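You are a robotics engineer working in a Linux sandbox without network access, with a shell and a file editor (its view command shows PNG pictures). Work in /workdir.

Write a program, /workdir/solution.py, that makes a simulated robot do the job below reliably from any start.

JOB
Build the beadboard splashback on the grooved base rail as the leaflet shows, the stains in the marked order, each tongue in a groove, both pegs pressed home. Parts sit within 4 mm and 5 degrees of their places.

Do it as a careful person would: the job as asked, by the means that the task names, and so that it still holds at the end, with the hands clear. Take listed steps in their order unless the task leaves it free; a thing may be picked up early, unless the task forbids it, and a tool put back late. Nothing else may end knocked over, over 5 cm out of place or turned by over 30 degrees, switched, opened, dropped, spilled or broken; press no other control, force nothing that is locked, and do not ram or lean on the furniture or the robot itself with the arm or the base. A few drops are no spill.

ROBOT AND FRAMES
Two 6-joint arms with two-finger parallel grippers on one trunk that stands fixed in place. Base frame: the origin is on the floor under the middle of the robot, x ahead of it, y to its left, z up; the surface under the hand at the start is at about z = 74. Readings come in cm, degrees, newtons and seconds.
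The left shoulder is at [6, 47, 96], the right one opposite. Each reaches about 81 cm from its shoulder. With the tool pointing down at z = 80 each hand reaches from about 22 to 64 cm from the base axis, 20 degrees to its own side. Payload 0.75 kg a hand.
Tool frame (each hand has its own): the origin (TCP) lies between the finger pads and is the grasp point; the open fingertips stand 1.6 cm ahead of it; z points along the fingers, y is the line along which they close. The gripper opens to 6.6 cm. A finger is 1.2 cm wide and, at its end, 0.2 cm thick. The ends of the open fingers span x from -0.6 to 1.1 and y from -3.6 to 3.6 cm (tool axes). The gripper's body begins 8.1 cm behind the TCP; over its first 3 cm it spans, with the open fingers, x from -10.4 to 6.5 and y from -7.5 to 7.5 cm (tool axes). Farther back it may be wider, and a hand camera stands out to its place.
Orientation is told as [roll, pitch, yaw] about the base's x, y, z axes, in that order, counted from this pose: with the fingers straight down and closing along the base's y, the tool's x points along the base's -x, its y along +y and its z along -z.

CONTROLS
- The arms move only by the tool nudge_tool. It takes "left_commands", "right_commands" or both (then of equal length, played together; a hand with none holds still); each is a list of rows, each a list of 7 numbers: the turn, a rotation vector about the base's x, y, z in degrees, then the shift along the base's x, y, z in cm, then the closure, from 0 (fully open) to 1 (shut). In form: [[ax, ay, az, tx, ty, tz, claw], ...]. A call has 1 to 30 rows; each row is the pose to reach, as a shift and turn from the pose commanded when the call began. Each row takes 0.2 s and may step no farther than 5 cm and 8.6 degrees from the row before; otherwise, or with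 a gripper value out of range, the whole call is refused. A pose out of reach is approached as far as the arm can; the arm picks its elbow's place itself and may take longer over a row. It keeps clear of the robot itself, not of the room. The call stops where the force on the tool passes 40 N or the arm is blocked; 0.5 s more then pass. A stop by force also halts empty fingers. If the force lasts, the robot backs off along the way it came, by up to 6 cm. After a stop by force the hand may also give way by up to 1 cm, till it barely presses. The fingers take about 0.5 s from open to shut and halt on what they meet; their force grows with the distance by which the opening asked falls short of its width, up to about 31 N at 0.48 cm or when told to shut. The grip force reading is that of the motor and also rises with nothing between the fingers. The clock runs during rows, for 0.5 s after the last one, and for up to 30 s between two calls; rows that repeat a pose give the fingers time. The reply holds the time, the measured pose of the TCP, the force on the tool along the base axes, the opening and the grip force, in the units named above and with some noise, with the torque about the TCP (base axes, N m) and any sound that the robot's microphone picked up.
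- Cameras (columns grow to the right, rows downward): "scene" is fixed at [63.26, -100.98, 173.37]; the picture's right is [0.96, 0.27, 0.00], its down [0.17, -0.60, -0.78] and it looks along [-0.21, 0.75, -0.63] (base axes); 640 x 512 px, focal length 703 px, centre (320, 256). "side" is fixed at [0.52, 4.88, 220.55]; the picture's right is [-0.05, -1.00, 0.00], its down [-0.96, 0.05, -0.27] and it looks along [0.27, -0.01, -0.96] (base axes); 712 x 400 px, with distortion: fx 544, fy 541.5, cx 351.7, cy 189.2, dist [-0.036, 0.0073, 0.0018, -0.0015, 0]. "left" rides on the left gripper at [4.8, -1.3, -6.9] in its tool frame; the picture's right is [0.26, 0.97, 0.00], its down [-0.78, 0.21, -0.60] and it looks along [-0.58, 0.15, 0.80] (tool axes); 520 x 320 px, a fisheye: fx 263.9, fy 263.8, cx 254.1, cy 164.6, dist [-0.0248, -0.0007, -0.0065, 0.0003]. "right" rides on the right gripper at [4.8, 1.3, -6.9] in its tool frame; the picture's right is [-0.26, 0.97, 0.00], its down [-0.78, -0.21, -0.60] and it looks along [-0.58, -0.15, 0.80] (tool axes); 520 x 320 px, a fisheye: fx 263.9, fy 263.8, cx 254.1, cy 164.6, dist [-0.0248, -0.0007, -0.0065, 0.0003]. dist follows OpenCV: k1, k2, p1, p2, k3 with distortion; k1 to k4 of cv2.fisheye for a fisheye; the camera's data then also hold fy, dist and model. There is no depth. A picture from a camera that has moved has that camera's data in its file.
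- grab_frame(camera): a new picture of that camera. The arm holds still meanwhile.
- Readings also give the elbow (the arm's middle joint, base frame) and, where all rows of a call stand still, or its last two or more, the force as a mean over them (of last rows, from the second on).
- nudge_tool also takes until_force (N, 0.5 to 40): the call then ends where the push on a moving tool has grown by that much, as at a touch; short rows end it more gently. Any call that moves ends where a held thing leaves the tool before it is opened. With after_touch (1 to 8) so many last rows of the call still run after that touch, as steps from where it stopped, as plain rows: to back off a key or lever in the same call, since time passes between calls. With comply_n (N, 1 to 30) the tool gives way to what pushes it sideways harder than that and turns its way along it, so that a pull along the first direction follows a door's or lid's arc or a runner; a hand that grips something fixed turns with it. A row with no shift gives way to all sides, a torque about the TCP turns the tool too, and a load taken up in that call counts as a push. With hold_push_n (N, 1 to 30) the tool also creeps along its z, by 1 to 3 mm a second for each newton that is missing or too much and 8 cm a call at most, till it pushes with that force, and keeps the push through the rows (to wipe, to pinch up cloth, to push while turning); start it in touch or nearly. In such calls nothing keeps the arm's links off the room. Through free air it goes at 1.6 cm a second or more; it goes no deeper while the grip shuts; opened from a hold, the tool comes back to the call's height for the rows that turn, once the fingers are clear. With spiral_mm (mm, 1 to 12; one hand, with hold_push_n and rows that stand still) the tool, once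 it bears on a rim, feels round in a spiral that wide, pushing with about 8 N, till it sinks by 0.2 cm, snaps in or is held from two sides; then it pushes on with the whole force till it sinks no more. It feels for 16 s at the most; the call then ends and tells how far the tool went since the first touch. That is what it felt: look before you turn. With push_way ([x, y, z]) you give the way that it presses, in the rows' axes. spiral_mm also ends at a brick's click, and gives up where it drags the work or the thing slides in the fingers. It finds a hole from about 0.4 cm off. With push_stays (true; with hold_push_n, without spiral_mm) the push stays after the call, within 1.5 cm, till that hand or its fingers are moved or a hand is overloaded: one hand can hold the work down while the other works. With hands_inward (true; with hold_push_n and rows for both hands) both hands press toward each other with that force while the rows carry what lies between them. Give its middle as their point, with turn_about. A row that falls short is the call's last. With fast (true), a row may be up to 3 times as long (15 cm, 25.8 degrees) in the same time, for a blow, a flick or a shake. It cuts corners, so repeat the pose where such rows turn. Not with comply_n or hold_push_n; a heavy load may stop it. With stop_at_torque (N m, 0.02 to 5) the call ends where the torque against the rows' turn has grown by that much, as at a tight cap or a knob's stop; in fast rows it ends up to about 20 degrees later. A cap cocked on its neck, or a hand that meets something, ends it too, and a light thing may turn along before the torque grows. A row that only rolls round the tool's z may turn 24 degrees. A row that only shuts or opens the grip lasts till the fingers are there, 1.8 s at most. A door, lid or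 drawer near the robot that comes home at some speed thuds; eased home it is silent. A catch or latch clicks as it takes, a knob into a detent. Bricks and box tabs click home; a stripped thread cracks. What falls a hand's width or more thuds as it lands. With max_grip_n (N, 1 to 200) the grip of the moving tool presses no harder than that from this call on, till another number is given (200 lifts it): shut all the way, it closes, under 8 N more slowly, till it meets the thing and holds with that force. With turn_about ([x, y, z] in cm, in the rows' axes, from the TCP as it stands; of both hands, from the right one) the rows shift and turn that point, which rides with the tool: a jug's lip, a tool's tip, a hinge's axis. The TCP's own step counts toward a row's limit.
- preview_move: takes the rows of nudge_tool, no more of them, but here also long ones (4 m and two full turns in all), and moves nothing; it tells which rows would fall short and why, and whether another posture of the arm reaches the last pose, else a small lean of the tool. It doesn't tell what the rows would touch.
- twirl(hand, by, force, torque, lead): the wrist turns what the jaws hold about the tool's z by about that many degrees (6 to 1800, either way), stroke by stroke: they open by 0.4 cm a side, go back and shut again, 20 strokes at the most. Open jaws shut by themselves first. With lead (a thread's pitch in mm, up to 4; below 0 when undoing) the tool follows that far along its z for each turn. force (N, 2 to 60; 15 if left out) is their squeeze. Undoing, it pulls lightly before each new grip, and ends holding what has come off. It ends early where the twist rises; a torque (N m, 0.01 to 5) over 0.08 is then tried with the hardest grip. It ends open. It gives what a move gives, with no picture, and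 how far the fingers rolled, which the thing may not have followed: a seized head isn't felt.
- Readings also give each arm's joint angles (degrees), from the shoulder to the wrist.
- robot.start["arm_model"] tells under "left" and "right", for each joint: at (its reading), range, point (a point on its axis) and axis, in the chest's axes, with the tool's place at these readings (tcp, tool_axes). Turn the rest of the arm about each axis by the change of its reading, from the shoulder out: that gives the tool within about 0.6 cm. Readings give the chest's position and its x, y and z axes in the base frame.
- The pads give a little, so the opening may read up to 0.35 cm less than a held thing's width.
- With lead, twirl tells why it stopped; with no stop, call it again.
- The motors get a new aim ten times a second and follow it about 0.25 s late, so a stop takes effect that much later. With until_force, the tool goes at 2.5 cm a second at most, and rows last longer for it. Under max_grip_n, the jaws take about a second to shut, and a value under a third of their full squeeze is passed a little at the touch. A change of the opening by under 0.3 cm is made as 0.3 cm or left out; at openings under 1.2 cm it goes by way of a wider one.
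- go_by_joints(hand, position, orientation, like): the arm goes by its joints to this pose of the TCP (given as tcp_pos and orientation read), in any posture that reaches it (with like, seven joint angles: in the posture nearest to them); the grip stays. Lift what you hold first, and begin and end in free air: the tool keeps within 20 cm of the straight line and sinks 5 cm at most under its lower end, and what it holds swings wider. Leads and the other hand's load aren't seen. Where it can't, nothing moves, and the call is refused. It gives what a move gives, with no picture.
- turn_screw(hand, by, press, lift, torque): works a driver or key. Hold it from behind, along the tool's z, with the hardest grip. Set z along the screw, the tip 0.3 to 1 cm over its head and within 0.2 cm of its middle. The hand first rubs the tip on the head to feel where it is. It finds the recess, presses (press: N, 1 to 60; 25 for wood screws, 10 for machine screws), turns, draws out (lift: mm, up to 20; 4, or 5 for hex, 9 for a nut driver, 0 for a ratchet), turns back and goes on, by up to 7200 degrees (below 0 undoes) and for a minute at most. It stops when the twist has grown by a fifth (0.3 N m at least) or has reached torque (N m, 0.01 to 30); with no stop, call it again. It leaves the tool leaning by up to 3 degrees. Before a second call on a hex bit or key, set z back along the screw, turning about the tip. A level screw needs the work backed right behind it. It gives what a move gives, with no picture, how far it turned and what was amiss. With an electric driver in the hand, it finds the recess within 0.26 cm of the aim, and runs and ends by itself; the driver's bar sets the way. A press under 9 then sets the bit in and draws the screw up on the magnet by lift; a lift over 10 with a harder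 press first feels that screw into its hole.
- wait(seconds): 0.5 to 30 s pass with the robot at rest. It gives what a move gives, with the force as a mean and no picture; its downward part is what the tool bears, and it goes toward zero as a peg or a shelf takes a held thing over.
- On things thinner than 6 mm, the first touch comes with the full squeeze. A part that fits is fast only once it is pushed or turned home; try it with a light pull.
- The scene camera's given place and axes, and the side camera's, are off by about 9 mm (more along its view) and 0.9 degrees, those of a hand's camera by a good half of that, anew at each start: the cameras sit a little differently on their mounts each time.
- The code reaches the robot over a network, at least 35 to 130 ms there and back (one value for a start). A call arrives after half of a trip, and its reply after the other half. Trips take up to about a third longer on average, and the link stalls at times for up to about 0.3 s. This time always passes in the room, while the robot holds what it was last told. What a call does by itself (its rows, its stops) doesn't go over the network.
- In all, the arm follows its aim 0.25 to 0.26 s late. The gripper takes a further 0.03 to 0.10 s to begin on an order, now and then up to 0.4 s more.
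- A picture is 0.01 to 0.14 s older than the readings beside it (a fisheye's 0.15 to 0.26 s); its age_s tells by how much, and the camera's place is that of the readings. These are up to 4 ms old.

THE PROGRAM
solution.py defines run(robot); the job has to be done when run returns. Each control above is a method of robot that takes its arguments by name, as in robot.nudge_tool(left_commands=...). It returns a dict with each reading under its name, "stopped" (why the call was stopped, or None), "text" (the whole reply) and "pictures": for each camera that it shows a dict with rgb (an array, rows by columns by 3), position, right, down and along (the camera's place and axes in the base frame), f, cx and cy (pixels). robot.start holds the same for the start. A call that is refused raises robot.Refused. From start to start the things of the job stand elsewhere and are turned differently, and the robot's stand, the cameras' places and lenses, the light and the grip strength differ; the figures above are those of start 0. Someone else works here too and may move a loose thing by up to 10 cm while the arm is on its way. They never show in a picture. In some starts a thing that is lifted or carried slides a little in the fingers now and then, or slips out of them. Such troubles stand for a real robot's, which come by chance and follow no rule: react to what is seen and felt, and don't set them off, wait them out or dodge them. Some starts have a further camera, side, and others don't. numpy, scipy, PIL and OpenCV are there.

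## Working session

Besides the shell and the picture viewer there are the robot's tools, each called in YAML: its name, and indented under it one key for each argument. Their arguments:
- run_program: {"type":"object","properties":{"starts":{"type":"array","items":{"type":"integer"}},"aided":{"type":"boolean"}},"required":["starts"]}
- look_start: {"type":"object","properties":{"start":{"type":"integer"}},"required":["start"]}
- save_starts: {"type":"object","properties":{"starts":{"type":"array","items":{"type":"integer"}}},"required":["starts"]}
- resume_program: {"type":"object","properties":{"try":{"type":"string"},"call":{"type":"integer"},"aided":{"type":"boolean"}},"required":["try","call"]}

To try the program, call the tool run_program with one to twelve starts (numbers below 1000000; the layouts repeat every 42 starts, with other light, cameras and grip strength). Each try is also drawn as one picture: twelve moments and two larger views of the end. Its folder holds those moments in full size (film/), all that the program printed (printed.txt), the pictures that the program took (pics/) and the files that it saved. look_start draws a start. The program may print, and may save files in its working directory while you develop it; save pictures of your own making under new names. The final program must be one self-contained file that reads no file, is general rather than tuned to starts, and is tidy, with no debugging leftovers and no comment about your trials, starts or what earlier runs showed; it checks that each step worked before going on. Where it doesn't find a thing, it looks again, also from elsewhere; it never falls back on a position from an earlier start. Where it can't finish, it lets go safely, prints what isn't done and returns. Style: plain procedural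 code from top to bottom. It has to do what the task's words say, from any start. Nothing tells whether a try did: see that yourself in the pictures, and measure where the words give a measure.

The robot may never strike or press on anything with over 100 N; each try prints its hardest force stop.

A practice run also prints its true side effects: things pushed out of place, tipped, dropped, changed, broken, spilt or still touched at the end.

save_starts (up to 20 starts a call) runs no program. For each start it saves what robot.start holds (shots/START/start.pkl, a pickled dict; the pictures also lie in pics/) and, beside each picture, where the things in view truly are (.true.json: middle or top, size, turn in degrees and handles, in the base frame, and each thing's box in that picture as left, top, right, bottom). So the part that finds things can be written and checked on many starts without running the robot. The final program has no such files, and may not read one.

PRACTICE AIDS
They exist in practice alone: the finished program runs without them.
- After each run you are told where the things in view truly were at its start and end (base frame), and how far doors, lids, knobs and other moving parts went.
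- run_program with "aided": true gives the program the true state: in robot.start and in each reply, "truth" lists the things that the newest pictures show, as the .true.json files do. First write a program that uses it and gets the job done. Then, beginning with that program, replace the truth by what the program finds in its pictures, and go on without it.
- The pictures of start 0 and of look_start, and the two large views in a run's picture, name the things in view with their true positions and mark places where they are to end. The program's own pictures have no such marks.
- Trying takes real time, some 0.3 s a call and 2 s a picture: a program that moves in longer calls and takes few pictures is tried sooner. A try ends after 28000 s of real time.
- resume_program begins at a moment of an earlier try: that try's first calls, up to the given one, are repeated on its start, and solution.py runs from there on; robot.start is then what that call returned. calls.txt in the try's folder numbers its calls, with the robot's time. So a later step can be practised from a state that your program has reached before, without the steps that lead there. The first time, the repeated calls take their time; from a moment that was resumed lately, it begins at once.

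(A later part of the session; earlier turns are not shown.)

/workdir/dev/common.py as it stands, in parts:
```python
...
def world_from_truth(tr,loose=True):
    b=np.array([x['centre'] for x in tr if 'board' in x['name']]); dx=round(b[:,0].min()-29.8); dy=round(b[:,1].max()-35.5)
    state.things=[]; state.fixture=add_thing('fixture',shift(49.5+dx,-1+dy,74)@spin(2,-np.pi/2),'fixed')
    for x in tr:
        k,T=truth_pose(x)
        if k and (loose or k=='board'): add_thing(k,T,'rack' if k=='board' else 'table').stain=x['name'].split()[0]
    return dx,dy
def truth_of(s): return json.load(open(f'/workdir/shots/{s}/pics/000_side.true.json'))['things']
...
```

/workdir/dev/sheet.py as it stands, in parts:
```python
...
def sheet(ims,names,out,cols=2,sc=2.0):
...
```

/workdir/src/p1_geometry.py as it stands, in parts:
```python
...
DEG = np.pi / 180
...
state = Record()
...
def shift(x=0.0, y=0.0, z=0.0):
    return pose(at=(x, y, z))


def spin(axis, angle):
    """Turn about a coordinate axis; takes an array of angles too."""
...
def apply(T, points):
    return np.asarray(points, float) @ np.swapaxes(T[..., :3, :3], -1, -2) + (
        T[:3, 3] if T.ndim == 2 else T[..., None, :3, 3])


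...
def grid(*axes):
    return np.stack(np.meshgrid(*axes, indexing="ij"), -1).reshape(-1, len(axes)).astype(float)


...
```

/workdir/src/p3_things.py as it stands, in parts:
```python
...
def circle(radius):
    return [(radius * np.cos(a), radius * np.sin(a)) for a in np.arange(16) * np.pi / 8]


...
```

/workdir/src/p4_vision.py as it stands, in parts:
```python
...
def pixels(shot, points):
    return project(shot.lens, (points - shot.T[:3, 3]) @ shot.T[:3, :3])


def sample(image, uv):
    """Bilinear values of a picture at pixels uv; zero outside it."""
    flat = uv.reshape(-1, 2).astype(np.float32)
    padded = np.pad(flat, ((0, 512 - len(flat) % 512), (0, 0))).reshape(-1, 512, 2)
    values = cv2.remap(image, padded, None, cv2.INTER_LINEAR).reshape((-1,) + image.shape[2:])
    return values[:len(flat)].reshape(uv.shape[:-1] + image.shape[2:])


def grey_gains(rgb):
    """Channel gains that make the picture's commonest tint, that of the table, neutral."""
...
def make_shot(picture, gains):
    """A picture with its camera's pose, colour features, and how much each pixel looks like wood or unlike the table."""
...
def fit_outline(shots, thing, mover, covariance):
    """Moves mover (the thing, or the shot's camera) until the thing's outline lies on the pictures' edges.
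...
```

```bash
cd /workdir; cat dev/hooks.py dev/common.py dev/mk.sh dev/v.py; for f in 4 6 7 9; do echo "#### exp$f"; cat dev/exp$f.py; done; cat dev/t14.py dev/t17.py
```

```text
# ---- development hooks
import pickle as _pk, os as _os
np.set_printoptions(precision=2,suppress=True,linewidth=220)
D6=np.r_[1,1,1,1/DEG,1/DEG,1/DEG]
DEV=Record(n=0,t=0,truth={},calls=0,fits=[],quiet=False)
def P6(T,ref): return untwist(inv(ref)@T)*D6
def say(*a): print(f'[{DEV.t:.0f}s c{DEV.calls}]',*a,flush=True)
class Spy:
    def __init__(s,r): s.r=r; s.start=r.start; s.Refused=r.Refused; s.note(r.start)
    def note(s,r):
        DEV.t=r.get('t',DEV.t); DEV.last=r
        if 'truth' in r: DEV.tr=r['truth']
    def __getattr__(s,k):
        f=getattr(s.r,k)
        def g(*a,**kw):
            DEV.calls+=1; r=f(*a,**kw); s.note(r)
            if r.get('stopped'): say('STOP',r['stopped'])
            if 'sound' in r: say('SOUND',r['sound'])
            return r
        return g
def truth_pose(x):
    n=x['name']; a=x['yaw']*DEG; c=x['centre']
    if 'board' in n: return 'board',shift(*c)@spin(2,a)
    if 'post' in n: return n,shift(*c)@spin(2,a)@spin(0,np.pi/2)@shift(-.2*(n[0]=='t'))
    if 'cap' in n: return 'cap',shift(*c)@spin(2,a)
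    if 'peg' in n: return 'peg',shift(*c)@spin(2,a)@spin(0,np.pi/2)
    return None,None
def drawn(shot,things,sc=1.5):
    im=np.clip(shot.rgb[...,::-1],0,255).astype(np.uint8)
    im[shot.usable==0,0]=np.minimum(im[shot.usable==0,0].astype(int)+35,255)
    im=cv2.resize(im,None,fx=sc,fy=sc,interpolation=cv2.INTER_CUBIC)
    for t in things:
        P,uv,n,plain,w=outline(shot,t)
        for u,s in zip(uv,plain): cv2.circle(im,tuple(int(x) for x in ((u+.5)*sc-.5)*16),10,(0,0,255) if t.kind=='fixture' else (0,255,0) if s else (255,80,0),-1,cv2.LINE_AA,4)
    return im
def dump(shot,things,tag):
    DEV.n+=1; im=drawn(shot,things); cv2.putText(im,f'{DEV.n} {tag}',(5,18),0,.55,(0,255,255),1,cv2.LINE_AA); cv2.imwrite(f'f{DEV.n:03d}.jpg',im,[1,88]); return DEV.n
_fit=fit_outline
def fit_outline(shots,thing,mover,cov):
    T0=mover.T.copy(); r=_fit(shots,thing,mover,cov)
    if mover is thing and thing.kind!='fixture' and not DEV.quiet:
        ns=[dump(s,[state.fixture,thing],f'{thing.kind} {r.share:.2f}') for s in shots]
        say('fit',thing.kind,thing.where,ns,f'{r.share:.2f} L{r.length:.0f}',P6(thing.T,T0))
    return r
def truth_near(thing):
    DEV.tr=[]; state.robot.grab_frame(camera='scene')
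    c=[x for x in DEV.tr if thing.kind.split()[-1] in x['name']]
    if not c: return None
    x=min(c,key=lambda x:norm(x['centre']-thing.T[:3,3])); return apply(inv(state.fixture.T),x['centre']),x['yaw'],x['tilt']
def save_state(name):
    r=state.robot; state.robot=None; _pk.dump((state,DEV.calls),open(name+'.pkl','wb')); state.robot=r; say('saved',name)
def load_state(path,robot):
    s,n=_pk.load(open(path,'rb')); vars(state).update(vars(s)); state.robot=Spy(robot); DEV.calls=n
def begin_aided(robot):
    state.robot=Spy(robot); st=robot.start
    state.arms=[make_arm(st,h) for h in('left','right')]
    for a in state.arms: begin_calibration(a,st['pictures'][a.name])
    s=int(_os.getcwd().split('start')[-1].split('_')[0])%42
    import json; tr=json.load(open(f'/workdir/shots/{s}/pics/000_side.true.json'))['things']
    b=np.array([x['centre'] for x in tr if 'board' in x['name']]); dx=round(b[:,0].min()-29.8); dy=round(b[:,1].max()-35.5)
    state.things=[]; state.fixture=add_thing('fixture',shift(49.5+dx,-1+dy,74)@spin(2,-np.pi/2),'fixed')
    for x in tr:
        k,T=truth_pose(x)
        if k: add_thing(k,T,'rack' if k=='board' else 'table').stain=x['name'].split()[0]
def report(arm,tag,ref):
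    say(tag,'thing',P6(arm.held.T,ref) if arm.held else P6(tool_pose(arm),ref),'err',gap(tool_pose(arm),aimed_pose(arm))*D6,'F',arm.wrench[:3],'w',arm.width)
ORDER='bare honey bare honey walnut walnut honey bare honey bare'.split()
def pick_board(i):
    c=[b for b in state.things if b.kind=='board' and b.where=='rack' and b.stain==ORDER[i]]
    return min(c,key=lambda b:(np.sign(apply(inv(state.fixture.T),b.T[:3,3])[0])*(1 if i<5 else -1),b.T[0,3]))
def panel_truth():
    DEV.tr=[]; state.robot.grab_frame(camera='scene'); o=[]
    for x in DEV.tr:
        p=apply(inv(state.fixture.T),x['centre'])
        if abs(p[1])<2.5 and abs(p[0])<28: o.append((round(p[0],1),round(p[1],1),round(p[2],1),x['name'][:2],x['yaw'],x['tilt']))
    return ' '.join(f'{n}({a},{b},{c}|{y:.0f},{t})' for a,b,c,n,y,t in sorted(o))
def push_pose(b,x_end,h,run_up):
    ang=grid(np.arange(-45,46,15),np.arange(0,61,15),np.arange(0,360,90))*DEG
    R=spin(2,np.pi/2+ang[:,0])@spin(1,np.pi/2+ang[:,1])@spin(2,ang[:,2])@shift(-.1,0,-.7)
    best=None
    for p in state.arms:
        pts=apply(R,np.concatenate([grid([a,c],[-t,t],[z]) for z in np.arange(-1.5,1.7,.1) for a,c,t in [[np.interp(z,FINGER_TAPER[:,0],FINGER_TAPER[:,k]) for k in(1,2,3)]]]))
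        off=np.where(abs(pts[...,1])<.25,pts[...,0],9).min(1)
        T=np.array([in_panel(x_end+2.4-o,0,h)@r for o,r in zip(off,R)])
        tools=np.stack([shift(y=-run_up)@T,T],1)
        stand=Record(T=in_panel(x_end-.6,0,10.6),shape=b.shape)
        cs=stroke_costs(p,tools,[0]*len(T),obstacles(b)+[stand])+.5*abs(ang[:,0])+.3*ang[:,1]
        if best is None or cs.min()<best[0]: best=(cs.min(),p,T[cs.argmin()],ang[cs.argmin()]/DEG)
    say(best[0],best[1].name,best[3]); return best[1:3]
import pickle,json,time,sys,glob
sys.path.insert(0,'/workdir/dev')
from sheet import sheet
for f in sorted(glob.glob('/workdir/src/p*.py')): exec(compile(open(f).read(),f,'exec'))
np.set_printoptions(precision=2,suppress=True,linewidth=200)
D6=np.r_[1,1,1,1/DEG,1/DEG,1/DEG]
def drawn(shot,things,sc=1.5,mask=False):
    im=np.clip(shot.rgb[...,::-1],0,255).astype(np.uint8)
    if mask: im[shot.usable==0,0]=120
    im=cv2.resize(im,None,fx=sc,fy=sc,interpolation=cv2.INTER_CUBIC)
    for t in things:
        P,uv,n,plain,w=outline(shot,t)
        for u,s in zip(uv,plain): cv2.circle(im,tuple(int(x) for x in ((u+.5)*sc-.5)*16),10,(0,255,0) if s else (255,80,0),-1,cv2.LINE_AA,4)
    return im
def truth_pose(x):
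    n=x['name']; a=x['yaw']*DEG; c=x['centre']
    if 'board' in n: return 'board',shift(*c)@spin(2,a)
    if 'post' in n: return n,shift(*c)@spin(2,a)@spin(0,np.pi/2)@shift(-.2*(n[0]=='t'))
    if 'cap' in n: return 'cap',shift(*c)@spin(2,a)
    if 'peg' in n: return 'peg',shift(*c)@spin(2,a)@spin(0,np.pi/2)
    return None,None
def world_from_truth(tr,loose=True):
    b=np.array([x['centre'] for x in tr if 'board' in x['name']]); dx=round(b[:,0].min()-29.8); dy=round(b[:,1].max()-35.5)
    state.things=[]; state.fixture=add_thing('fixture',shift(49.5+dx,-1+dy,74)@spin(2,-np.pi/2),'fixed')
    for x in tr:
        k,T=truth_pose(x)
        if k and (loose or k=='board'): add_thing(k,T,'rack' if k=='board' else 'table').stain=x['name'].split()[0]
    return dx,dy
def truth_of(s): return json.load(open(f'/workdir/shots/{s}/pics/000_side.true.json'))['things']
def fake_world(s):
    st=pickle.load(open(f'/workdir/shots/{s}/start.pkl','rb'))
    state.arms=[make_arm(st,h) for h in('left','right')]
    for a in state.arms:
        begin_calibration(a,st['pictures'][a.name]); a.joints=a.aim=np.array([-8*a.side,-5,85,0,85,0])*DEG
    return world_from_truth(truth_of(s))
def gname(g):
    z=g.G[:3,2]; t=np.degrees(np.arctan2(z[1-g.closing],-z[2])); return f"{'EF'[g.closing]}z{(g.G[2,3]):.0f}t{t:.0f}"
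#!/bin/bash
cd /workdir; cat src/p*.py dev/hooks.py "$@" > solution.py; python3 -m py_compile solution.py
import sys,cv2,glob
sys.path.insert(0,'/workdir/dev')
from sheet import sheet
d=sorted(glob.glob('/workdir/runs/'+sys.argv[1]+'*'))[0]; ns=[]
for p in sys.argv[2].split(','):
    a,*b=p.split('-'); ns+=list(range(int(a),int(b[0] if b else a)+1))
sheet([cv2.imread(f'{d}/f{n:03d}.jpg') for n in ns],['']*len(ns),'/workdir/v/m.png',int(sys.argv[3]) if len(sys.argv)>3 else 2,float(sys.argv[4]) if len(sys.argv)>4 else 1)
#### exp4
def run(robot):
    begin_aided(robot)
    shots=survey()
    for a in state.arms: say(a.name,len(a.sightings),a.finger_fit.share,a.corrections[:12]*np.r_[D6,D6],a.corrections[12:24]/DEG)
    for s in shots: dump(s,state.things,f'survey {s.share:.2f}')
    _pk.dump(shots,open('shots.pkl','wb'))
    save_state('s0')
    post=[t for t in state.things if t.kind=='tongued post'][0]
    goal=in_panel(-POST_X,0,RAIL_TOP+5.35)
    plan=make_plan(post,np.array([shift(z=h)@goal for h in(0,2,5)]),lambda g:0)
    arm=fetch(post,plan)
    carry_to(arm,shift(z=5)@goal)
    own=take_shot(arm); measure_grip(arm,[own]); report(arm,'hover',goal); say('truth',truth_near(post))
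    obs=look_at(other(arm),post.T[:3,3]-3*UP,state.fixture.T[:3,:3]@[.7,-.7,.5],24,post)
    measure_grip(arm,[own,obs]); report(arm,'hover',goal)
    save_state('s1')
    for h in (4,2.7,1.5,0.5,0,-.4):
        move_thing([arm],shift(z=h)@goal,.4,True); report(arm,f'h {h}',goal); say('truth',truth_near(post))
    say(DEV.last.keys())
    let_go([arm],'panel'); say('truth',truth_near(post))
    rest(arm); save_state('s2')
#### exp6
def push_pose(b,x_end,h,run_up):
    ang=grid(np.arange(-45,46,15),np.arange(0,61,15),np.arange(0,360,90))*DEG
    R=spin(2,np.pi/2+ang[:,0])@spin(1,np.pi/2+ang[:,1])@spin(2,ang[:,2])@shift(-.1,0,-.7)
    best=None
    for p in state.arms:
        pts=apply(R,np.concatenate([grid([a,c],[-t,t],[z]) for z in np.arange(-1.5,1.7,.1) for a,c,t in [[np.interp(z,FINGER_TAPER[:,0],FINGER_TAPER[:,k]) for k in(1,2,3)]]]))
        off=np.where(abs(pts[...,1])<.25,pts[...,0],9).min(1)
        T=np.array([in_panel(x_end+2.4-o,0,h)@r for o,r in zip(off,R)])
        tools=np.stack([shift(y=-run_up)@T,T],1)
        stand=Record(T=in_panel(x_end-.6,0,10.6),shape=b.shape)
        cs=stroke_costs(p,tools,[0]*len(T),obstacles(b)+[stand])+.5*abs(ang[:,0])+.3*ang[:,1]
        if best is None or cs.min()<best[0]: best=(cs.min(),p,T[cs.argmin()],ang[cs.argmin()]/DEG)
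    say(best[0],best[1].name,best[3]); return best[1:3]
def run(robot):
    load_state('/workdir/runs/011_start0/b1.pkl',robot)
    for i in range(2,10):
        b=pick_board(i); goal=in_panel(board_x(i),0,10.6); gp=[0,0,2.5,5,1.5,1.5,1.2,1.2,1.2,1.2][i]
        plan=make_plan(b,np.array([goal@shift(gp,0,0),goal@shift(gp,0,3.5)]),lambda g:(0 if g.closing!=(i==4) else np.inf))
        arm=fetch(b,plan)
        carry_to(arm,goal@shift(gp,0,3))
        own=take_shot(arm)
        obs=look_at(other(arm),b.T[:3,3]-3*UP,state.fixture.T[:3,:3]@[.5*arm.side,-.9,.4],24,b)
        measure_grip(arm,[own,obs]); report(arm,'hover',goal)
        for h in (2.3,.8,.1):
            move_thing([arm],goal@shift(gp,0,h),.4,h<2); report(arm,f'h {h}',goal)
        if i>=6:
            for x,t in [(-.4,0)]:
                move_thing([arm],goal@shift(x,0,.1)@spin(1,t*DEG),.3,True); report(arm,f'x {x}',goal); say(panel_truth())
            move_thing([arm],goal,.3,True)
            let_go([arm],'panel'); b.T=goal
        else:
            move_thing([arm],goal@shift(gp,0,-.1),.3,True)
            arm.grasp=Record(**{**vars(arm.grasp),'opening':min(arm.grasp.opening,5.6)})
            let_go([arm],'panel'); say(panel_truth()[-50:]); rest(arm)
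            p,T=push_pose(b,board_x(i),[0,0,5.8,5.8,8,10][i],gp+1.5); p.opening=0
            travel(p,solve(p,shift(y=-gp-1.5)@T))
            for x in (gp/2,.5,0,-.5):
                straight([p],[shift(y=-x)@T],.3,True); say(x,gap(tool_pose(p),aimed_pose(p))*D6,p.wrench[:3],panel_truth()[-50:])
            dump(take_shot(p),[b],'push')
            straight([p],[shift(y=-2)@T]); b.T=goal; p.opening=OPENING; rest(p)
        say(panel_truth()[-50:]); save_state(f'b{i}')
#### exp7
def run(robot):
    load_state('/workdir/runs/012_start0/b9.pkl',robot)
    L,R=state.arms; rest(R); rest(L)
    b=[t for t in state.things if t.kind=='board']; b=max(b,key=lambda t:-t.T[1,3])
    p,T=push_pose(b,board_x(9),5.8,1.8); p.opening=0
    travel(p,solve(p,shift(y=-1.8)@T))
    for x in (0,-.5):
        straight([p],[shift(y=-x)@T],.3,True); say(x,gap(tool_pose(p),aimed_pose(p))*D6,p.wrench[:3],panel_truth()[-50:])
    straight([p],[shift(y=-2)@T]); p.opening=OPENING; rest(p)
    post=[t for t in state.things if t.kind=='grooved post'][0]
    goal=in_panel(POST_X,0,RAIL_TOP+5.45)
    def W(x,h,t): return goal@shift(x,0,h-8.85)@spin(1,t*DEG)@shift(z=8.85)
    plan=make_plan(post,np.array([goal,W(0,2.2,6),W(.3,4.7,6)]),lambda g:0)
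    arm=fetch(post,plan)
    carry_to(arm,W(.3,4.7,6))
    own=take_shot(arm)
    obs=look_at(other(arm),post.T[:3,3]-3*UP,state.fixture.T[:3,:3]@[-.5,-.9,.4],24,post)
    measure_grip(arm,[own,obs]); report(arm,'hover',goal)
    for w in ((0,3.9,6),(0,2.2,6),(-.1,2.1,0),(0,1,0),(0,-.4,0)):
        move_thing([arm],W(*w),.4,True); report(arm,f'{w}',goal); say(panel_truth()[-50:])
    let_go([arm],'panel'); post.T=goal; say(panel_truth())
    rest(arm); save_state('p')
    S=[]
    for a,x in ((L,-POST_X),(R,POST_X)):
        for tw in ((0,-.3,1),(0,-1,.15),(-a.side,-.5,.2)):
            sh=look_at(a,in_panel(x,0,18.5)[:3,3],state.fixture.T[:3,:3]@tw,13,None); dump(sh,state.things,f'top {sh.share:.2f}'); S.append(sh)
        rest(a)
    cap=[t for t in state.things if t.kind=='cap'][0]
    gs=grasps_at((0,0,0),1,3.6,np.arange(-45,46,15),.7); c=handling_costs(L,cap,gs,lifting_way(cap)); say(c)
    T0=cap.T; pick_up(L,cap,gs[c.argmin()])
    move_thing([L],shift(z=25)@T0,2); move_thing([L],shift(8,0,32)@T0@spin(0,-80*DEG),2)
    for x in (23,0):
        for tw in ((0,0,-1),(.8,0,-.6)):
            try:
                sh=look_at(R,apply(cap.T,[x,0,-1]),cap.T[:3,:3]@tw,12,cap); dump(sh,[cap],'under'); S.append(sh)
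            except Setback as e: say(e)
    _pk.dump((S,cap.T),open('shots.pkl','wb'))
#### exp9
def cap_on():
    L,R=arms=state.arms
    cap=[t for t in state.things if t.kind=='cap'][0]
    goal=in_panel(0,0,18.7)
    if cap.T[:3,0]@goal[:3,0]<0: cap.T=cap.T@spin(2,np.pi)
    top=shift(z=3.5)@goal; up=cap.T.copy(); up[2,3]=top[2,3]
    way=np.r_[between(cap.T,up,5),between(up,top,5),[goal]]
    gs=[]
    for a in arms:
        G=sum([grasps_at((-a.side*x,0,0),1,3.6,np.arange(-45,46,15),.7,.03*abs(x-18)) for x in (9,13,17,21)],[])
        c=handling_costs(a,cap,G,way)+handling_costs(a,cap,G,goal[None]); gs.append(G[c.argmin()]); say(c.min(),P6(gs[-1].G,np.eye(4)))
    S=[]
    for a,g in zip(arms,gs):
        a.opening=g.opening; travel(a,solve(a,cap.T@g.G@BACK_OFF[-1])); S.append(take_shot(a))
    fit_outline(S,cap,cap,spread_of(np.eye(4),(.3,.3,.02),(.1,.1,1)))
    straight(arms,[cap.T@g.G for g in gs],1.2); set_fingers(arms,0); T=cap.T
    for a,g in zip(arms,gs): cap.T=T; seat_in_fingers(a,cap,g); say(a.width,P6(cap.T,T))
    move_thing(arms,up,2); move_thing(arms,top,2)
    S=[take_shot(a) for a in arms]
    def rep(tag): say(tag,*[f'{P6(tool_pose(a)@a.grip,goal)} e{gap(tool_pose(a),aimed_pose(a))[:3]} F{a.wrench[:3]}' for a in arms],[x for x in panel_truth().split() if x[:2] in('ca','to','gr')])
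    rep('top')
    fit_outline(S,cap,cap,spread_of(cap.T,(.3,.15,.3),(1,.5,.3)))
    for a in arms: a.grip=inv(tool_pose(a))@cap.T
    for h in (1.5,.4,-.4):
        move_thing(arms,shift(z=h)@goal,.4,h<1); rep(h)
    move_thing(arms,goal,.4,True)
    let_go(arms,'panel'); cap.T=goal; say(panel_truth())
    for a in arms: rest(a)
def peg_to_hole(arm):
    peg=min([t for t in state.things if t.kind=='peg' and t.where=='table'],key=lambda t:-arm.side*t.T[1,3])
    sh=[look_at(arm,peg.T[:3,3],tw,14,peg) for tw in ((-.3,0,1),(-1,.5*arm.side,.8))]
    fit_outline(sh,peg,peg,spread_of(peg.T,(.3,.05,.3),(4,6,.01)))
    G=[g for t in np.r_[-100:-20:10] for g in grasps_at((0,0,1.3),0,1.6,[t,-t],.55-.6*abs(np.cos(t*DEG)))]
    c=handling_costs(arm,peg,G,lifting_way(peg)); say(c)
    hole=in_panel(-arm.side*POST_X,0,19.8-.7)
    best=(np.inf,)
    for phi in np.arange(24)*15*DEG:
        H=hole@spin(2,phi); c2=c+handling_costs(arm,peg,G,np.array([shift(z=h)@H for h in (1.2,4)]))
        if c2.min()<best[0]: best=(c2.min(),G[c2.argmin()],H)
    _,g,H=best; say(best[0],P6(g.G,np.eye(4)),P6(H,hole))
    pick_up(arm,peg,g); say('w',arm.width)
    carry_to(arm,shift(z=3.6)@H)
    own=take_shot(arm)
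    obs=look_at(other(arm),shift(z=1)[:3,3]+hole[:3,3],state.fixture.T[:3,:3]@[arm.side,-.3,.35],14,peg)
    measure_grip(arm,[own,obs]); report(arm,'hover',H); say(truth_near(peg))
    return peg,H
def run(robot):
    load_state('/workdir/runs/013_start0/p.pkl',robot)
    cap_on(); save_state('c')
    for arm in state.arms:
        peg,H=peg_to_hole(arm); state.H=H; save_state('h'+arm.name)
        move_thing([arm],shift(z=2.9)@H,.3); report(arm,'near',H); say(truth_near(peg))
        r=send([arm],[np.repeat(arm.aim[None],3,0)],hold_push_n=10,spiral_mm=4,push_way=[0,0,-1]); say(r['text']); report(arm,'spiral',H); say(truth_near(peg))
        dump(take_shot(other(arm)),[peg],'in')
        let_go([arm],'panel'); say(truth_near(peg)); dump(take_shot(other(arm)),[peg],'in'); rest(other(arm)); rest(arm)
    save_state('e')
exec(open('/workdir/dev/common.py').read())
seen=set()
for s in range(42):
    d=fake_world(s)
    if d in seen: continue
    seen.add(d); t0=time.time(); o=f'{s} {d} '
    B=[t for t in state.things if t.kind=='board']; P={t.kind:t for t in state.things}
    def do(t,goal,way,fit=lambda g:0):
        global o
        try:
            plan=make_plan(t,np.array(way),fit); a,g,l,c=choose_pick(t,plan); o+=f'| {a.name[0]}{l} {gname(g)} {c:.1f} '
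        except Setback: o+='| NONE '
        t.T=goal; t.where='panel'
    goal=in_panel(-POST_X,0,RAIL_TOP+5.35); do(P['tongued post'],goal,[shift(z=h)@goal for h in(0,2,5)])
    for i,st_ in enumerate('bare honey bare honey walnut walnut honey bare honey bare'.split()):
        goal=in_panel(board_x(i),0,10.5)
        c=[b for b in B if b.where=='rack' and b.stain==st_]; b=min(c,key=lambda b:(np.sign(apply(inv(state.fixture.T),b.T[:3,3])[0])*(1 if i<5 else -1),b.T[0,3]))
        do(b,goal,[goal,goal@shift(1.2,0,0),goal@shift(1.2,0,3.5)])
    goal=in_panel(POST_X,0,RAIL_TOP+5.35); do(P['grooved post'],goal,[goal,goal@shift(0,0,2)@spin(1,10*DEG),goal@shift(1.5,0,5)@spin(1,10*DEG)])
    print(o,f'{time.time()-t0:.0f}s',flush=True)
exec(open('/workdir/dev/common.py').read())
def reshot(s):
    p=dict(s.lens); p['rgb']=s.rgb; n=make_shot(p,np.ones(3,np.float32)); s.solid=n.solid; return s
shots=[reshot(s) for s in pickle.load(open('runs/010_start0/shots.pkl','rb'))]; world_from_truth(truth_of(0),False)
_f=fit_outline
def fit_outline(sh,t,m,c):
    r=_f(sh,t,m,c); print('   ',t.kind,round(r.share,2),round(r.length),untwist(inv(state.fixture.T)@t.T)*D6); return r
m0=table_map(shots)
for k in ('leaflet','cap','tongued post','grooved post','peg','peg','peg','board'):
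    t0=time.time(); print([round(s,2) for T,s in likely_places(table_map(shots),k,3)]); t=find_on_table(shots,k); print(k,t and t.T[:3,3],time.time()-t0)
    if t and 'post' in k: print(groove_shade(shots,t),groove_shade(shots,Record(T=t.T@spin(2,np.pi),shape=t.shape,kind=k))); 
sheet([drawn(s,state.things[11:],1.4) for s in shots[1::3]]+[np.dstack([(m0.T[::-1]*255).astype(np.uint8)]*3)],range(9),'v/m.png',2,1)
```

View /workdir/start0/pics/000_scene.png

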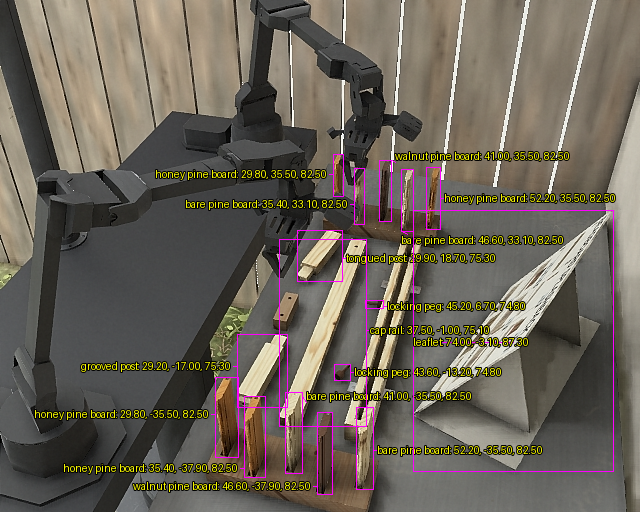

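```bash
cd /workdir; ls; ls runs; ls shots | head -50 | tr '\n' ' '; ls shots/0 shots/0/pics; python3 -c "
import json
for t in json.load(open('shots/0/pics/000_scene.true.json')): print(t)
" 2>&1 | cut -c1-260 | head -40
```

```text
__pycache__
dev
pics
runs
shots
solution.py
src
start0
v
004_start2
005_start0
006_start1
006_start2
006_start3
007_start0
007_start1
007_start2
008_start3
008_start4
009_start3
010_start0
011_start0
012_start0
013_start0
014_start0
015_start0
016_start0
017_start0
0 1 10 11 12 13 14 15 16 17 18 19 2 20 21 22 23 24 25 26 27 28 29 3 30 31 32 33 34 35 36 37 38 39 4 40 41 42 43 44 45 5 6 7 8 9 shots/0:
pics
start.pkl

shots/0/pics:
000_left.json
000_left.png
000_left.true.json
000_right.json
000_right.png
000_right.true.json
000_scene.json
000_scene.png
000_scene.true.json
000_side.json
000_side.png
000_side.true.json
time_s
things
```

```bash
cd /workdir; python3 -c "
import json
for s in (0,1,2):
  for t in json.load(open(f'shots/{s}/pics/000_scene.true.json'))['things']:
    if 'board' not in t['name'] or s==0: print(t)
" 2>&1 | cut -c1-260 | head -40; cat dev/sheet.py
```

```text
{'name': 'bare pine board', 'centre': [46.6, 33.1, 82.5], 'size': [4.8, 1.2, 16.0], 'yaw': -90.0, 'tilt': 0, 'foot_top_z': [74.5, 90.5], 'box': [401, 169, 413, 231]}
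{'name': 'honey pine board', 'centre': [29.8, -35.5, 82.5], 'size': [4.8, 1.2, 16.0], 'yaw': -90.0, 'tilt': 0, 'foot_top_z': [74.5, 90.5], 'box': [215, 377, 238, 457]}
{'name': 'bare pine board', 'centre': [52.2, -35.5, 82.5], 'size': [4.8, 1.2, 16.0], 'yaw': -90.0, 'tilt': 0, 'foot_top_z': [74.5, 90.5], 'box': [356, 407, 373, 489]}
{'name': 'honey pine board', 'centre': [29.8, 35.5, 82.5], 'size': [4.8, 1.2, 16.0], 'yaw': -90.0, 'tilt': 0, 'foot_top_z': [74.5, 90.5], 'box': [333, 154, 343, 196]}
{'name': 'walnut pine board', 'centre': [41.0, 35.5, 82.5], 'size': [4.8, 1.2, 16.0], 'yaw': -90.0, 'tilt': 0, 'foot_top_z': [74.5, 90.5], 'box': [379, 160, 391, 221]}
{'name': 'walnut pine board', 'centre': [46.6, -37.9, 82.5], 'size': [4.8, 1.2, 16.0], 'yaw': -90.0, 'tilt': 0, 'foot_top_z': [74.5, 90.5], 'box': [317, 412, 332, 494]}
{'name': 'honey pine board', 'centre': [35.4, -37.9, 82.5], 'size': [4.8, 1.2, 16.0], 'yaw': -90.0, 'tilt': 0, 'foot_top_z': [74.5, 90.5], 'box': [244, 396, 265, 477]}
{'name': 'bare pine board', 'centre': [35.4, 33.1, 82.5], 'size': [4.8, 1.2, 16.0], 'yaw': -90.0, 'tilt': 0, 'foot_top_z': [74.5, 90.5], 'box': [354, 168, 364, 224]}
{'name': 'honey pine board', 'centre': [52.2, 35.5, 82.5], 'size': [4.8, 1.2, 16.0], 'yaw': -90.0, 'tilt': 0, 'foot_top_z': [74.5, 90.5], 'box': [426, 167, 440, 229]}
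{'name': 'bare pine board', 'centre': [41.0, -35.5, 82.5], 'size': [4.8, 1.2, 16.0], 'yaw': -90.0, 'tilt': 0, 'foot_top_z': [74.5, 90.5], 'box': [285, 392, 302, 473]}
{'name': 'tongued post', 'centre': [29.9, 18.7, 75.3], 'size': [4.0, 2.6, 17.7], 'yaw': 170.0, 'tilt': 90, 'foot_top_z': [74.0, 76.6], 'box': [297, 230, 342, 281]}
{'name': 'grooved post', 'centre': [29.2, -17.0, 75.3], 'size': [3.6, 2.6, 17.7], 'yaw': -4.0, 'tilt': 90, 'foot_top_z': [74.0, 76.6], 'box': [237, 334, 287, 407]}
{'name': 'cap rail', 'centre': [37.5, -1.0, 75.1], 'size': [53.0, 3.6, 2.2], 'yaw': -90.0, 'tilt': 0, 'foot_top_z': [74.0, 76.2], 'box': [279, 239, 366, 426]}
{'name': 'locking peg', 'centre': [45.2, 6.7, 74.8], 'size': [1.6, 1.6, 3.8], 'yaw': -68.0, 'tilt': 92, 'foot_top_z': [73.8, 75.8], 'box': [365, 300, 383, 308]}
{'name': 'locking peg', 'centre': [43.6, -13.2, 74.8], 'size': [1.6, 1.6, 3.8], 'yaw': 171.0, 'tilt': 92, 'foot_top_z': [73.8, 75.8], 'box': [334, 364, 350, 380]}
{'name': 'leaflet', 'centre': [74.0, -3.1, 87.3], 'size': [42.0, 19.3, 26.5], 'yaw': -110.0, 'tilt': 0, 'foot_top_z': [74.0, 100.5], 'box': [413, 210, 613, 471]}
{'name': 'tongued post', 'centre': [39.2, 7.1, 75.3], 'size': [4.0, 2.6, 17.7], 'yaw': -177.0, 'tilt': 90, 'foot_top_z': [74.0, 76.6], 'box': [323, 268, 370, 334]}
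{'name': 'grooved post', 'centre': [33.7, -13.1, 75.3], 'size': [3.6, 2.6, 17.7], 'yaw': -14.0, 'tilt': 90, 'foot_top_z': [74.0, 76.6], 'box': [232, 328, 308, 395]}
{'name': 'cap rail', 'centre': [47.5, 1.6, 75.1], 'size': [53.0, 3.6, 2.2], 'yaw': -87.0, 'tilt': 0, 'foot_top_z': [74.0, 76.2], 'box': [307, 243, 426, 450]}
{'name': 'locking peg', 'centre': [59.0, 0.4, 74.8], 'size': [1.6, 1.6, 3.8], 'yaw': 84.0, 'tilt': 92, 'foot_top_z': [73.8, 75.8], 'box': [413, 357, 434, 368]}
{'name': 'locking peg', 'centre': [36.3, 25.4, 74.8], 'size': [1.6, 1.6, 3.8], 'yaw': -135.0, 'tilt': 92, 'foot_top_z': [73.8, 75.8], 'box': [364, 235, 377, 248]}
{'name': 'tongued post', 'centre': [37.7, 8.5, 75.3], 'size': [4.0, 2.6, 17.7], 'yaw': 167.0, 'tilt': 90, 'foot_top_z': [74.0, 76.6], 'box': [165, 239, 198, 301]}
{'name': 'grooved post', 'centre': [42.8, -29.7, 75.3], 'size': [3.6, 2.6, 17.7], 'yaw': -1.0, 'tilt': 90, 'foot_top_z': [74.0, 76.6], 'box': [279, 348, 351, 438]}
{'name': 'cap rail', 'centre': [49.5, -8.5, 75.1], 'size': [53.0, 3.6, 2.2], 'yaw': -92.0, 'tilt': 0, 'foot_top_z': [74.0, 76.2], 'box': [213, 220, 381, 399]}
{'name': 'locking peg', 'centre': [64.2, -15.7, 74.8], 'size': [1.6, 1.6, 3.8], 'yaw': -143.0, 'tilt': 92, 'foot_top_z': [73.8, 75.8]}
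{'name': 'locking peg', 'centre': [55.6, -16.2, 74.8], 'size': [1.6, 1.6, 3.8], 'yaw': -18.0, 'tilt': 92, 'foot_top_z': [73.8, 75.8], 'box': [332, 300, 342, 318]}
import pickle,cv2,numpy as np,sys
def sheet(ims,names,out,cols=2,sc=2.0):
    o=[]
    for im,n in zip(ims,names):
        im=cv2.resize(im,None,fx=sc,fy=sc,interpolation=cv2.INTER_CUBIC)
        cv2.putText(im,str(n),(5,22),0,0.7,(0,255,255),2); o.append(im)
    H=max(i.shape[0] for i in o);W=max(i.shape[1] for i in o)
    o=[cv2.copyMakeBorder(i,0,H-i.shape[0],0,W-i.shape[1],0) for i in o]
    while len(o)%cols: o.append(np.zeros_like(o[0]))
    cv2.imwrite(out,np.vstack([np.hstack(o[i:i+cols]) for i in range(0,len(o),cols)]))
if __name__=='__main__':
    P,L=pickle.load(open(sys.argv[1]+'/data.pkl','rb'))
    d={p[0]:p for p in P}; names=sys.argv[2].split(',')
    sheet([d[n][2]['rgb'][...,::-1].copy() for n in names],names,sys.argv[3] if len(sys.argv)>3 else '/workdir/v/m.png',int(sys.argv[4]) if len(sys.argv)>4 else 2,float(sys.argv[5]) if len(sys.argv)>5 else 1.8)
```

```bash
cd /workdir; python3 - <<'E'
import cv2,sys
sys.path.insert(0,'dev')
from sheet import sheet
ims=[cv2.imread(f'shots/{s}/pics/000_scene.png') for s in (1,6,14,20)]
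sheet(ims,['1','6','14','20'],'v/m.png',2,1)
E
```

```text
(no output)
```

View /workdir/v/m.png

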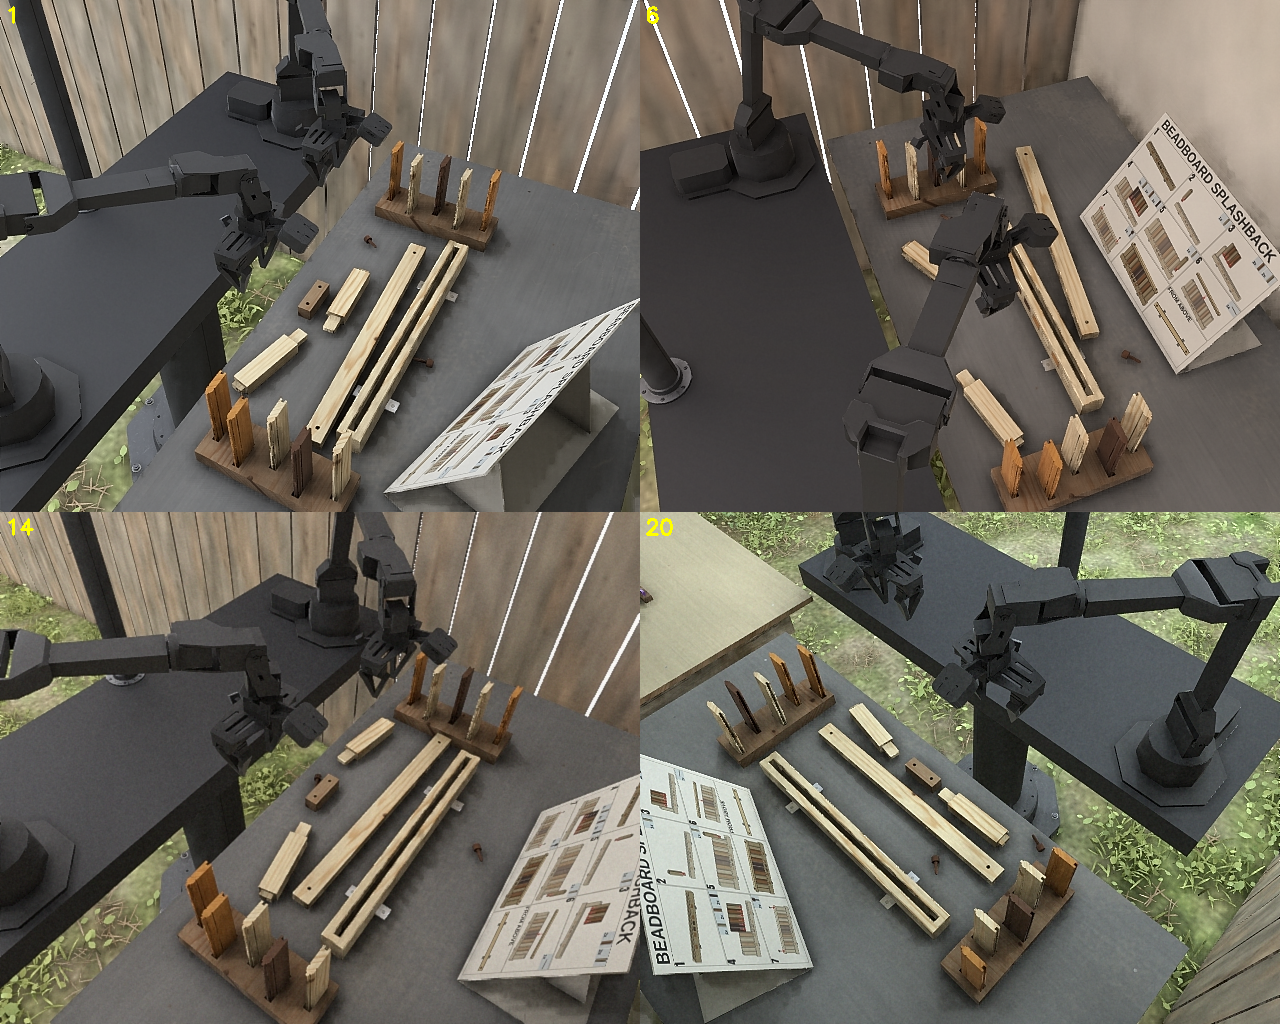

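```bash
cd /workdir; cat > dev/t18.py <<'E'
exec(open('/workdir/dev/common.py').read())
def reshot(s):
    p=dict(s.lens); p['rgb']=s.rgb; n=make_shot(p,np.ones(3,np.float32)); s.solid=n.solid; return s
shots=[reshot(s) for s in pickle.load(open('runs/010_start0/shots.pkl','rb'))]; world_from_truth(truth_of(0),False)
st=pickle.load(open('shots/0/start.pkl','rb'))
fx=[make_shot(st['pictures'][c],grey_gains(st['pictures'][c]['rgb'])) for c in('scene','side')]
for s in fx: print(fit_outline([s],state.fixture,s,np.diag(np.r_[1,1,1,np.full(3,1*DEG)]**2)).share)
base=shift(74,-3.1,74)@spin(2,-110*DEG)@shift(y=-19.3/2)
ims=[]
for s in fx+[shots[3],shots[6],shots[10],shots[13]]:
    im=cv2.resize(np.clip(s.rgb[...,::-1],0,255).astype(np.uint8),None,fx=1.4,fy=1.4)
    for a,c in((20,(0,0,255)),(28,(0,255,0)),(36,(255,0,0))):
        L=26.5/np.cos(a*DEG)
        P=np.r_[grid([-21,21],[0],np.linspace(0,L,20)),grid(np.linspace(-21,21,30),[0],[0,L])]
        for u in pixels(s,apply(base@spin(0,-a*DEG),P)): cv2.circle(im,tuple(int(x) for x in u*1.4),2,c,-1)
    ims.append(im)
sheet(ims,range(9),'v/m.png',2,1)
E
python3 dev/t18.py
```

```text
0.9300652187382519
0.513796532616174
```

View /workdir/v/m.png

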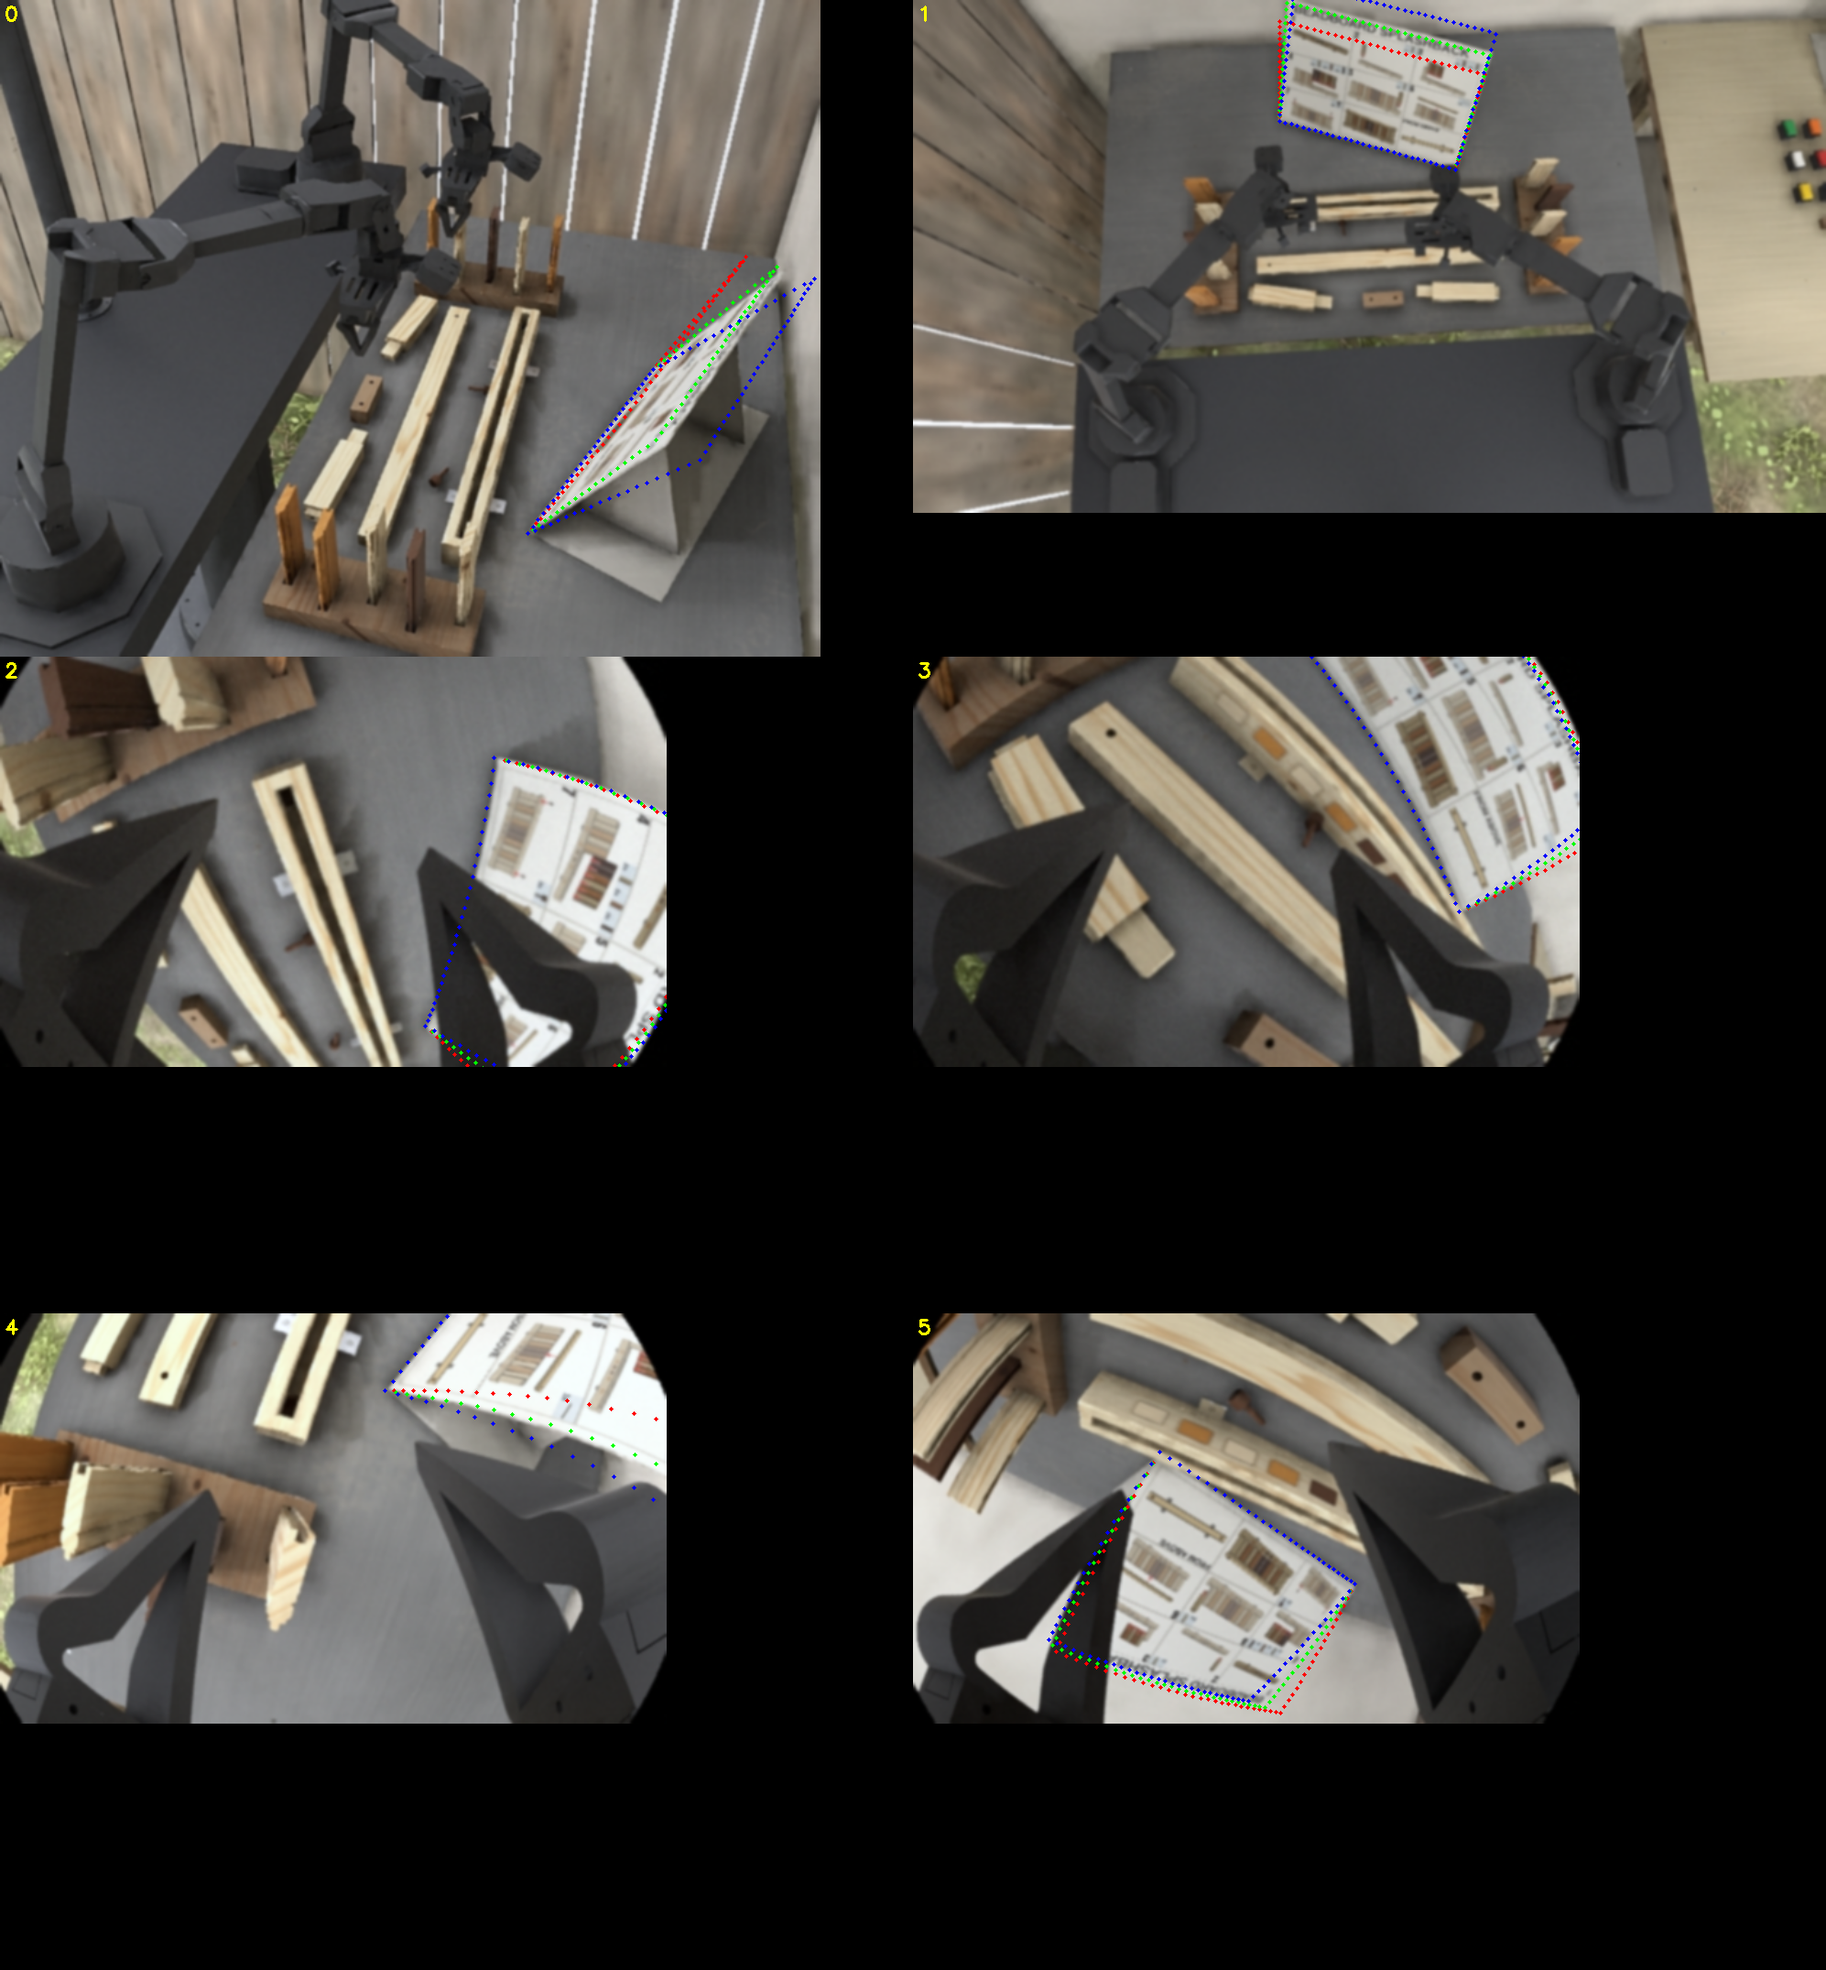

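```bash
cd /workdir; cat > dev/t19.py <<'E'
exec(open('/workdir/dev/common.py').read())
ims=[]
for s in (0,1,6,14,20,33):
    st=pickle.load(open(f'shots/{s}/start.pkl','rb')); d=world_from_truth(truth_of(s),False); print(s,d,list(st['pictures']))
    c='side' if 'side' in st['pictures'] else 'scene'
    sh=make_shot(st['pictures'][c],grey_gains(st['pictures'][c]['rgb']))
    fit_outline([sh],state.fixture,sh,np.diag(np.r_[1,1,1,np.full(3,1*DEG)]**2))
    X,Y=np.arange(-80,80,.33),np.arange(60,-50,-.33)
    im=sample(sh.rgb,pixels(sh,apply(state.fixture.T,grid(X,Y,[0])))).reshape(len(X),len(Y),3).transpose(1,0,2)[...,::-1].clip(0,255).astype(np.uint8).copy()
    for x in range(-70,71,10):
        for y in range(-40,51,10): cv2.circle(im,(int((x+80)/.33),int((60-y)/.33)),2,(0,0,255) if x%50==0 or y==0 else (0,255,0),-1)
    ims.append(im)
sheet(ims,(0,1,6,14,20,33),'v/m.png',3,1)
E
python3 dev/t19.py
```

```text
0 (0, 0) ['scene', 'right', 'left', 'side']
1 (5, 5) ['scene', 'right', 'left', 'side']
6 (0, 0) ['scene', 'right', 'left', 'side']
14 (5, 5) ['scene', 'right', 'left', 'side']
20 (10, 10) ['scene', 'right', 'left', 'side']
33 (5, 0) ['scene', 'right', 'left', 'side']
```

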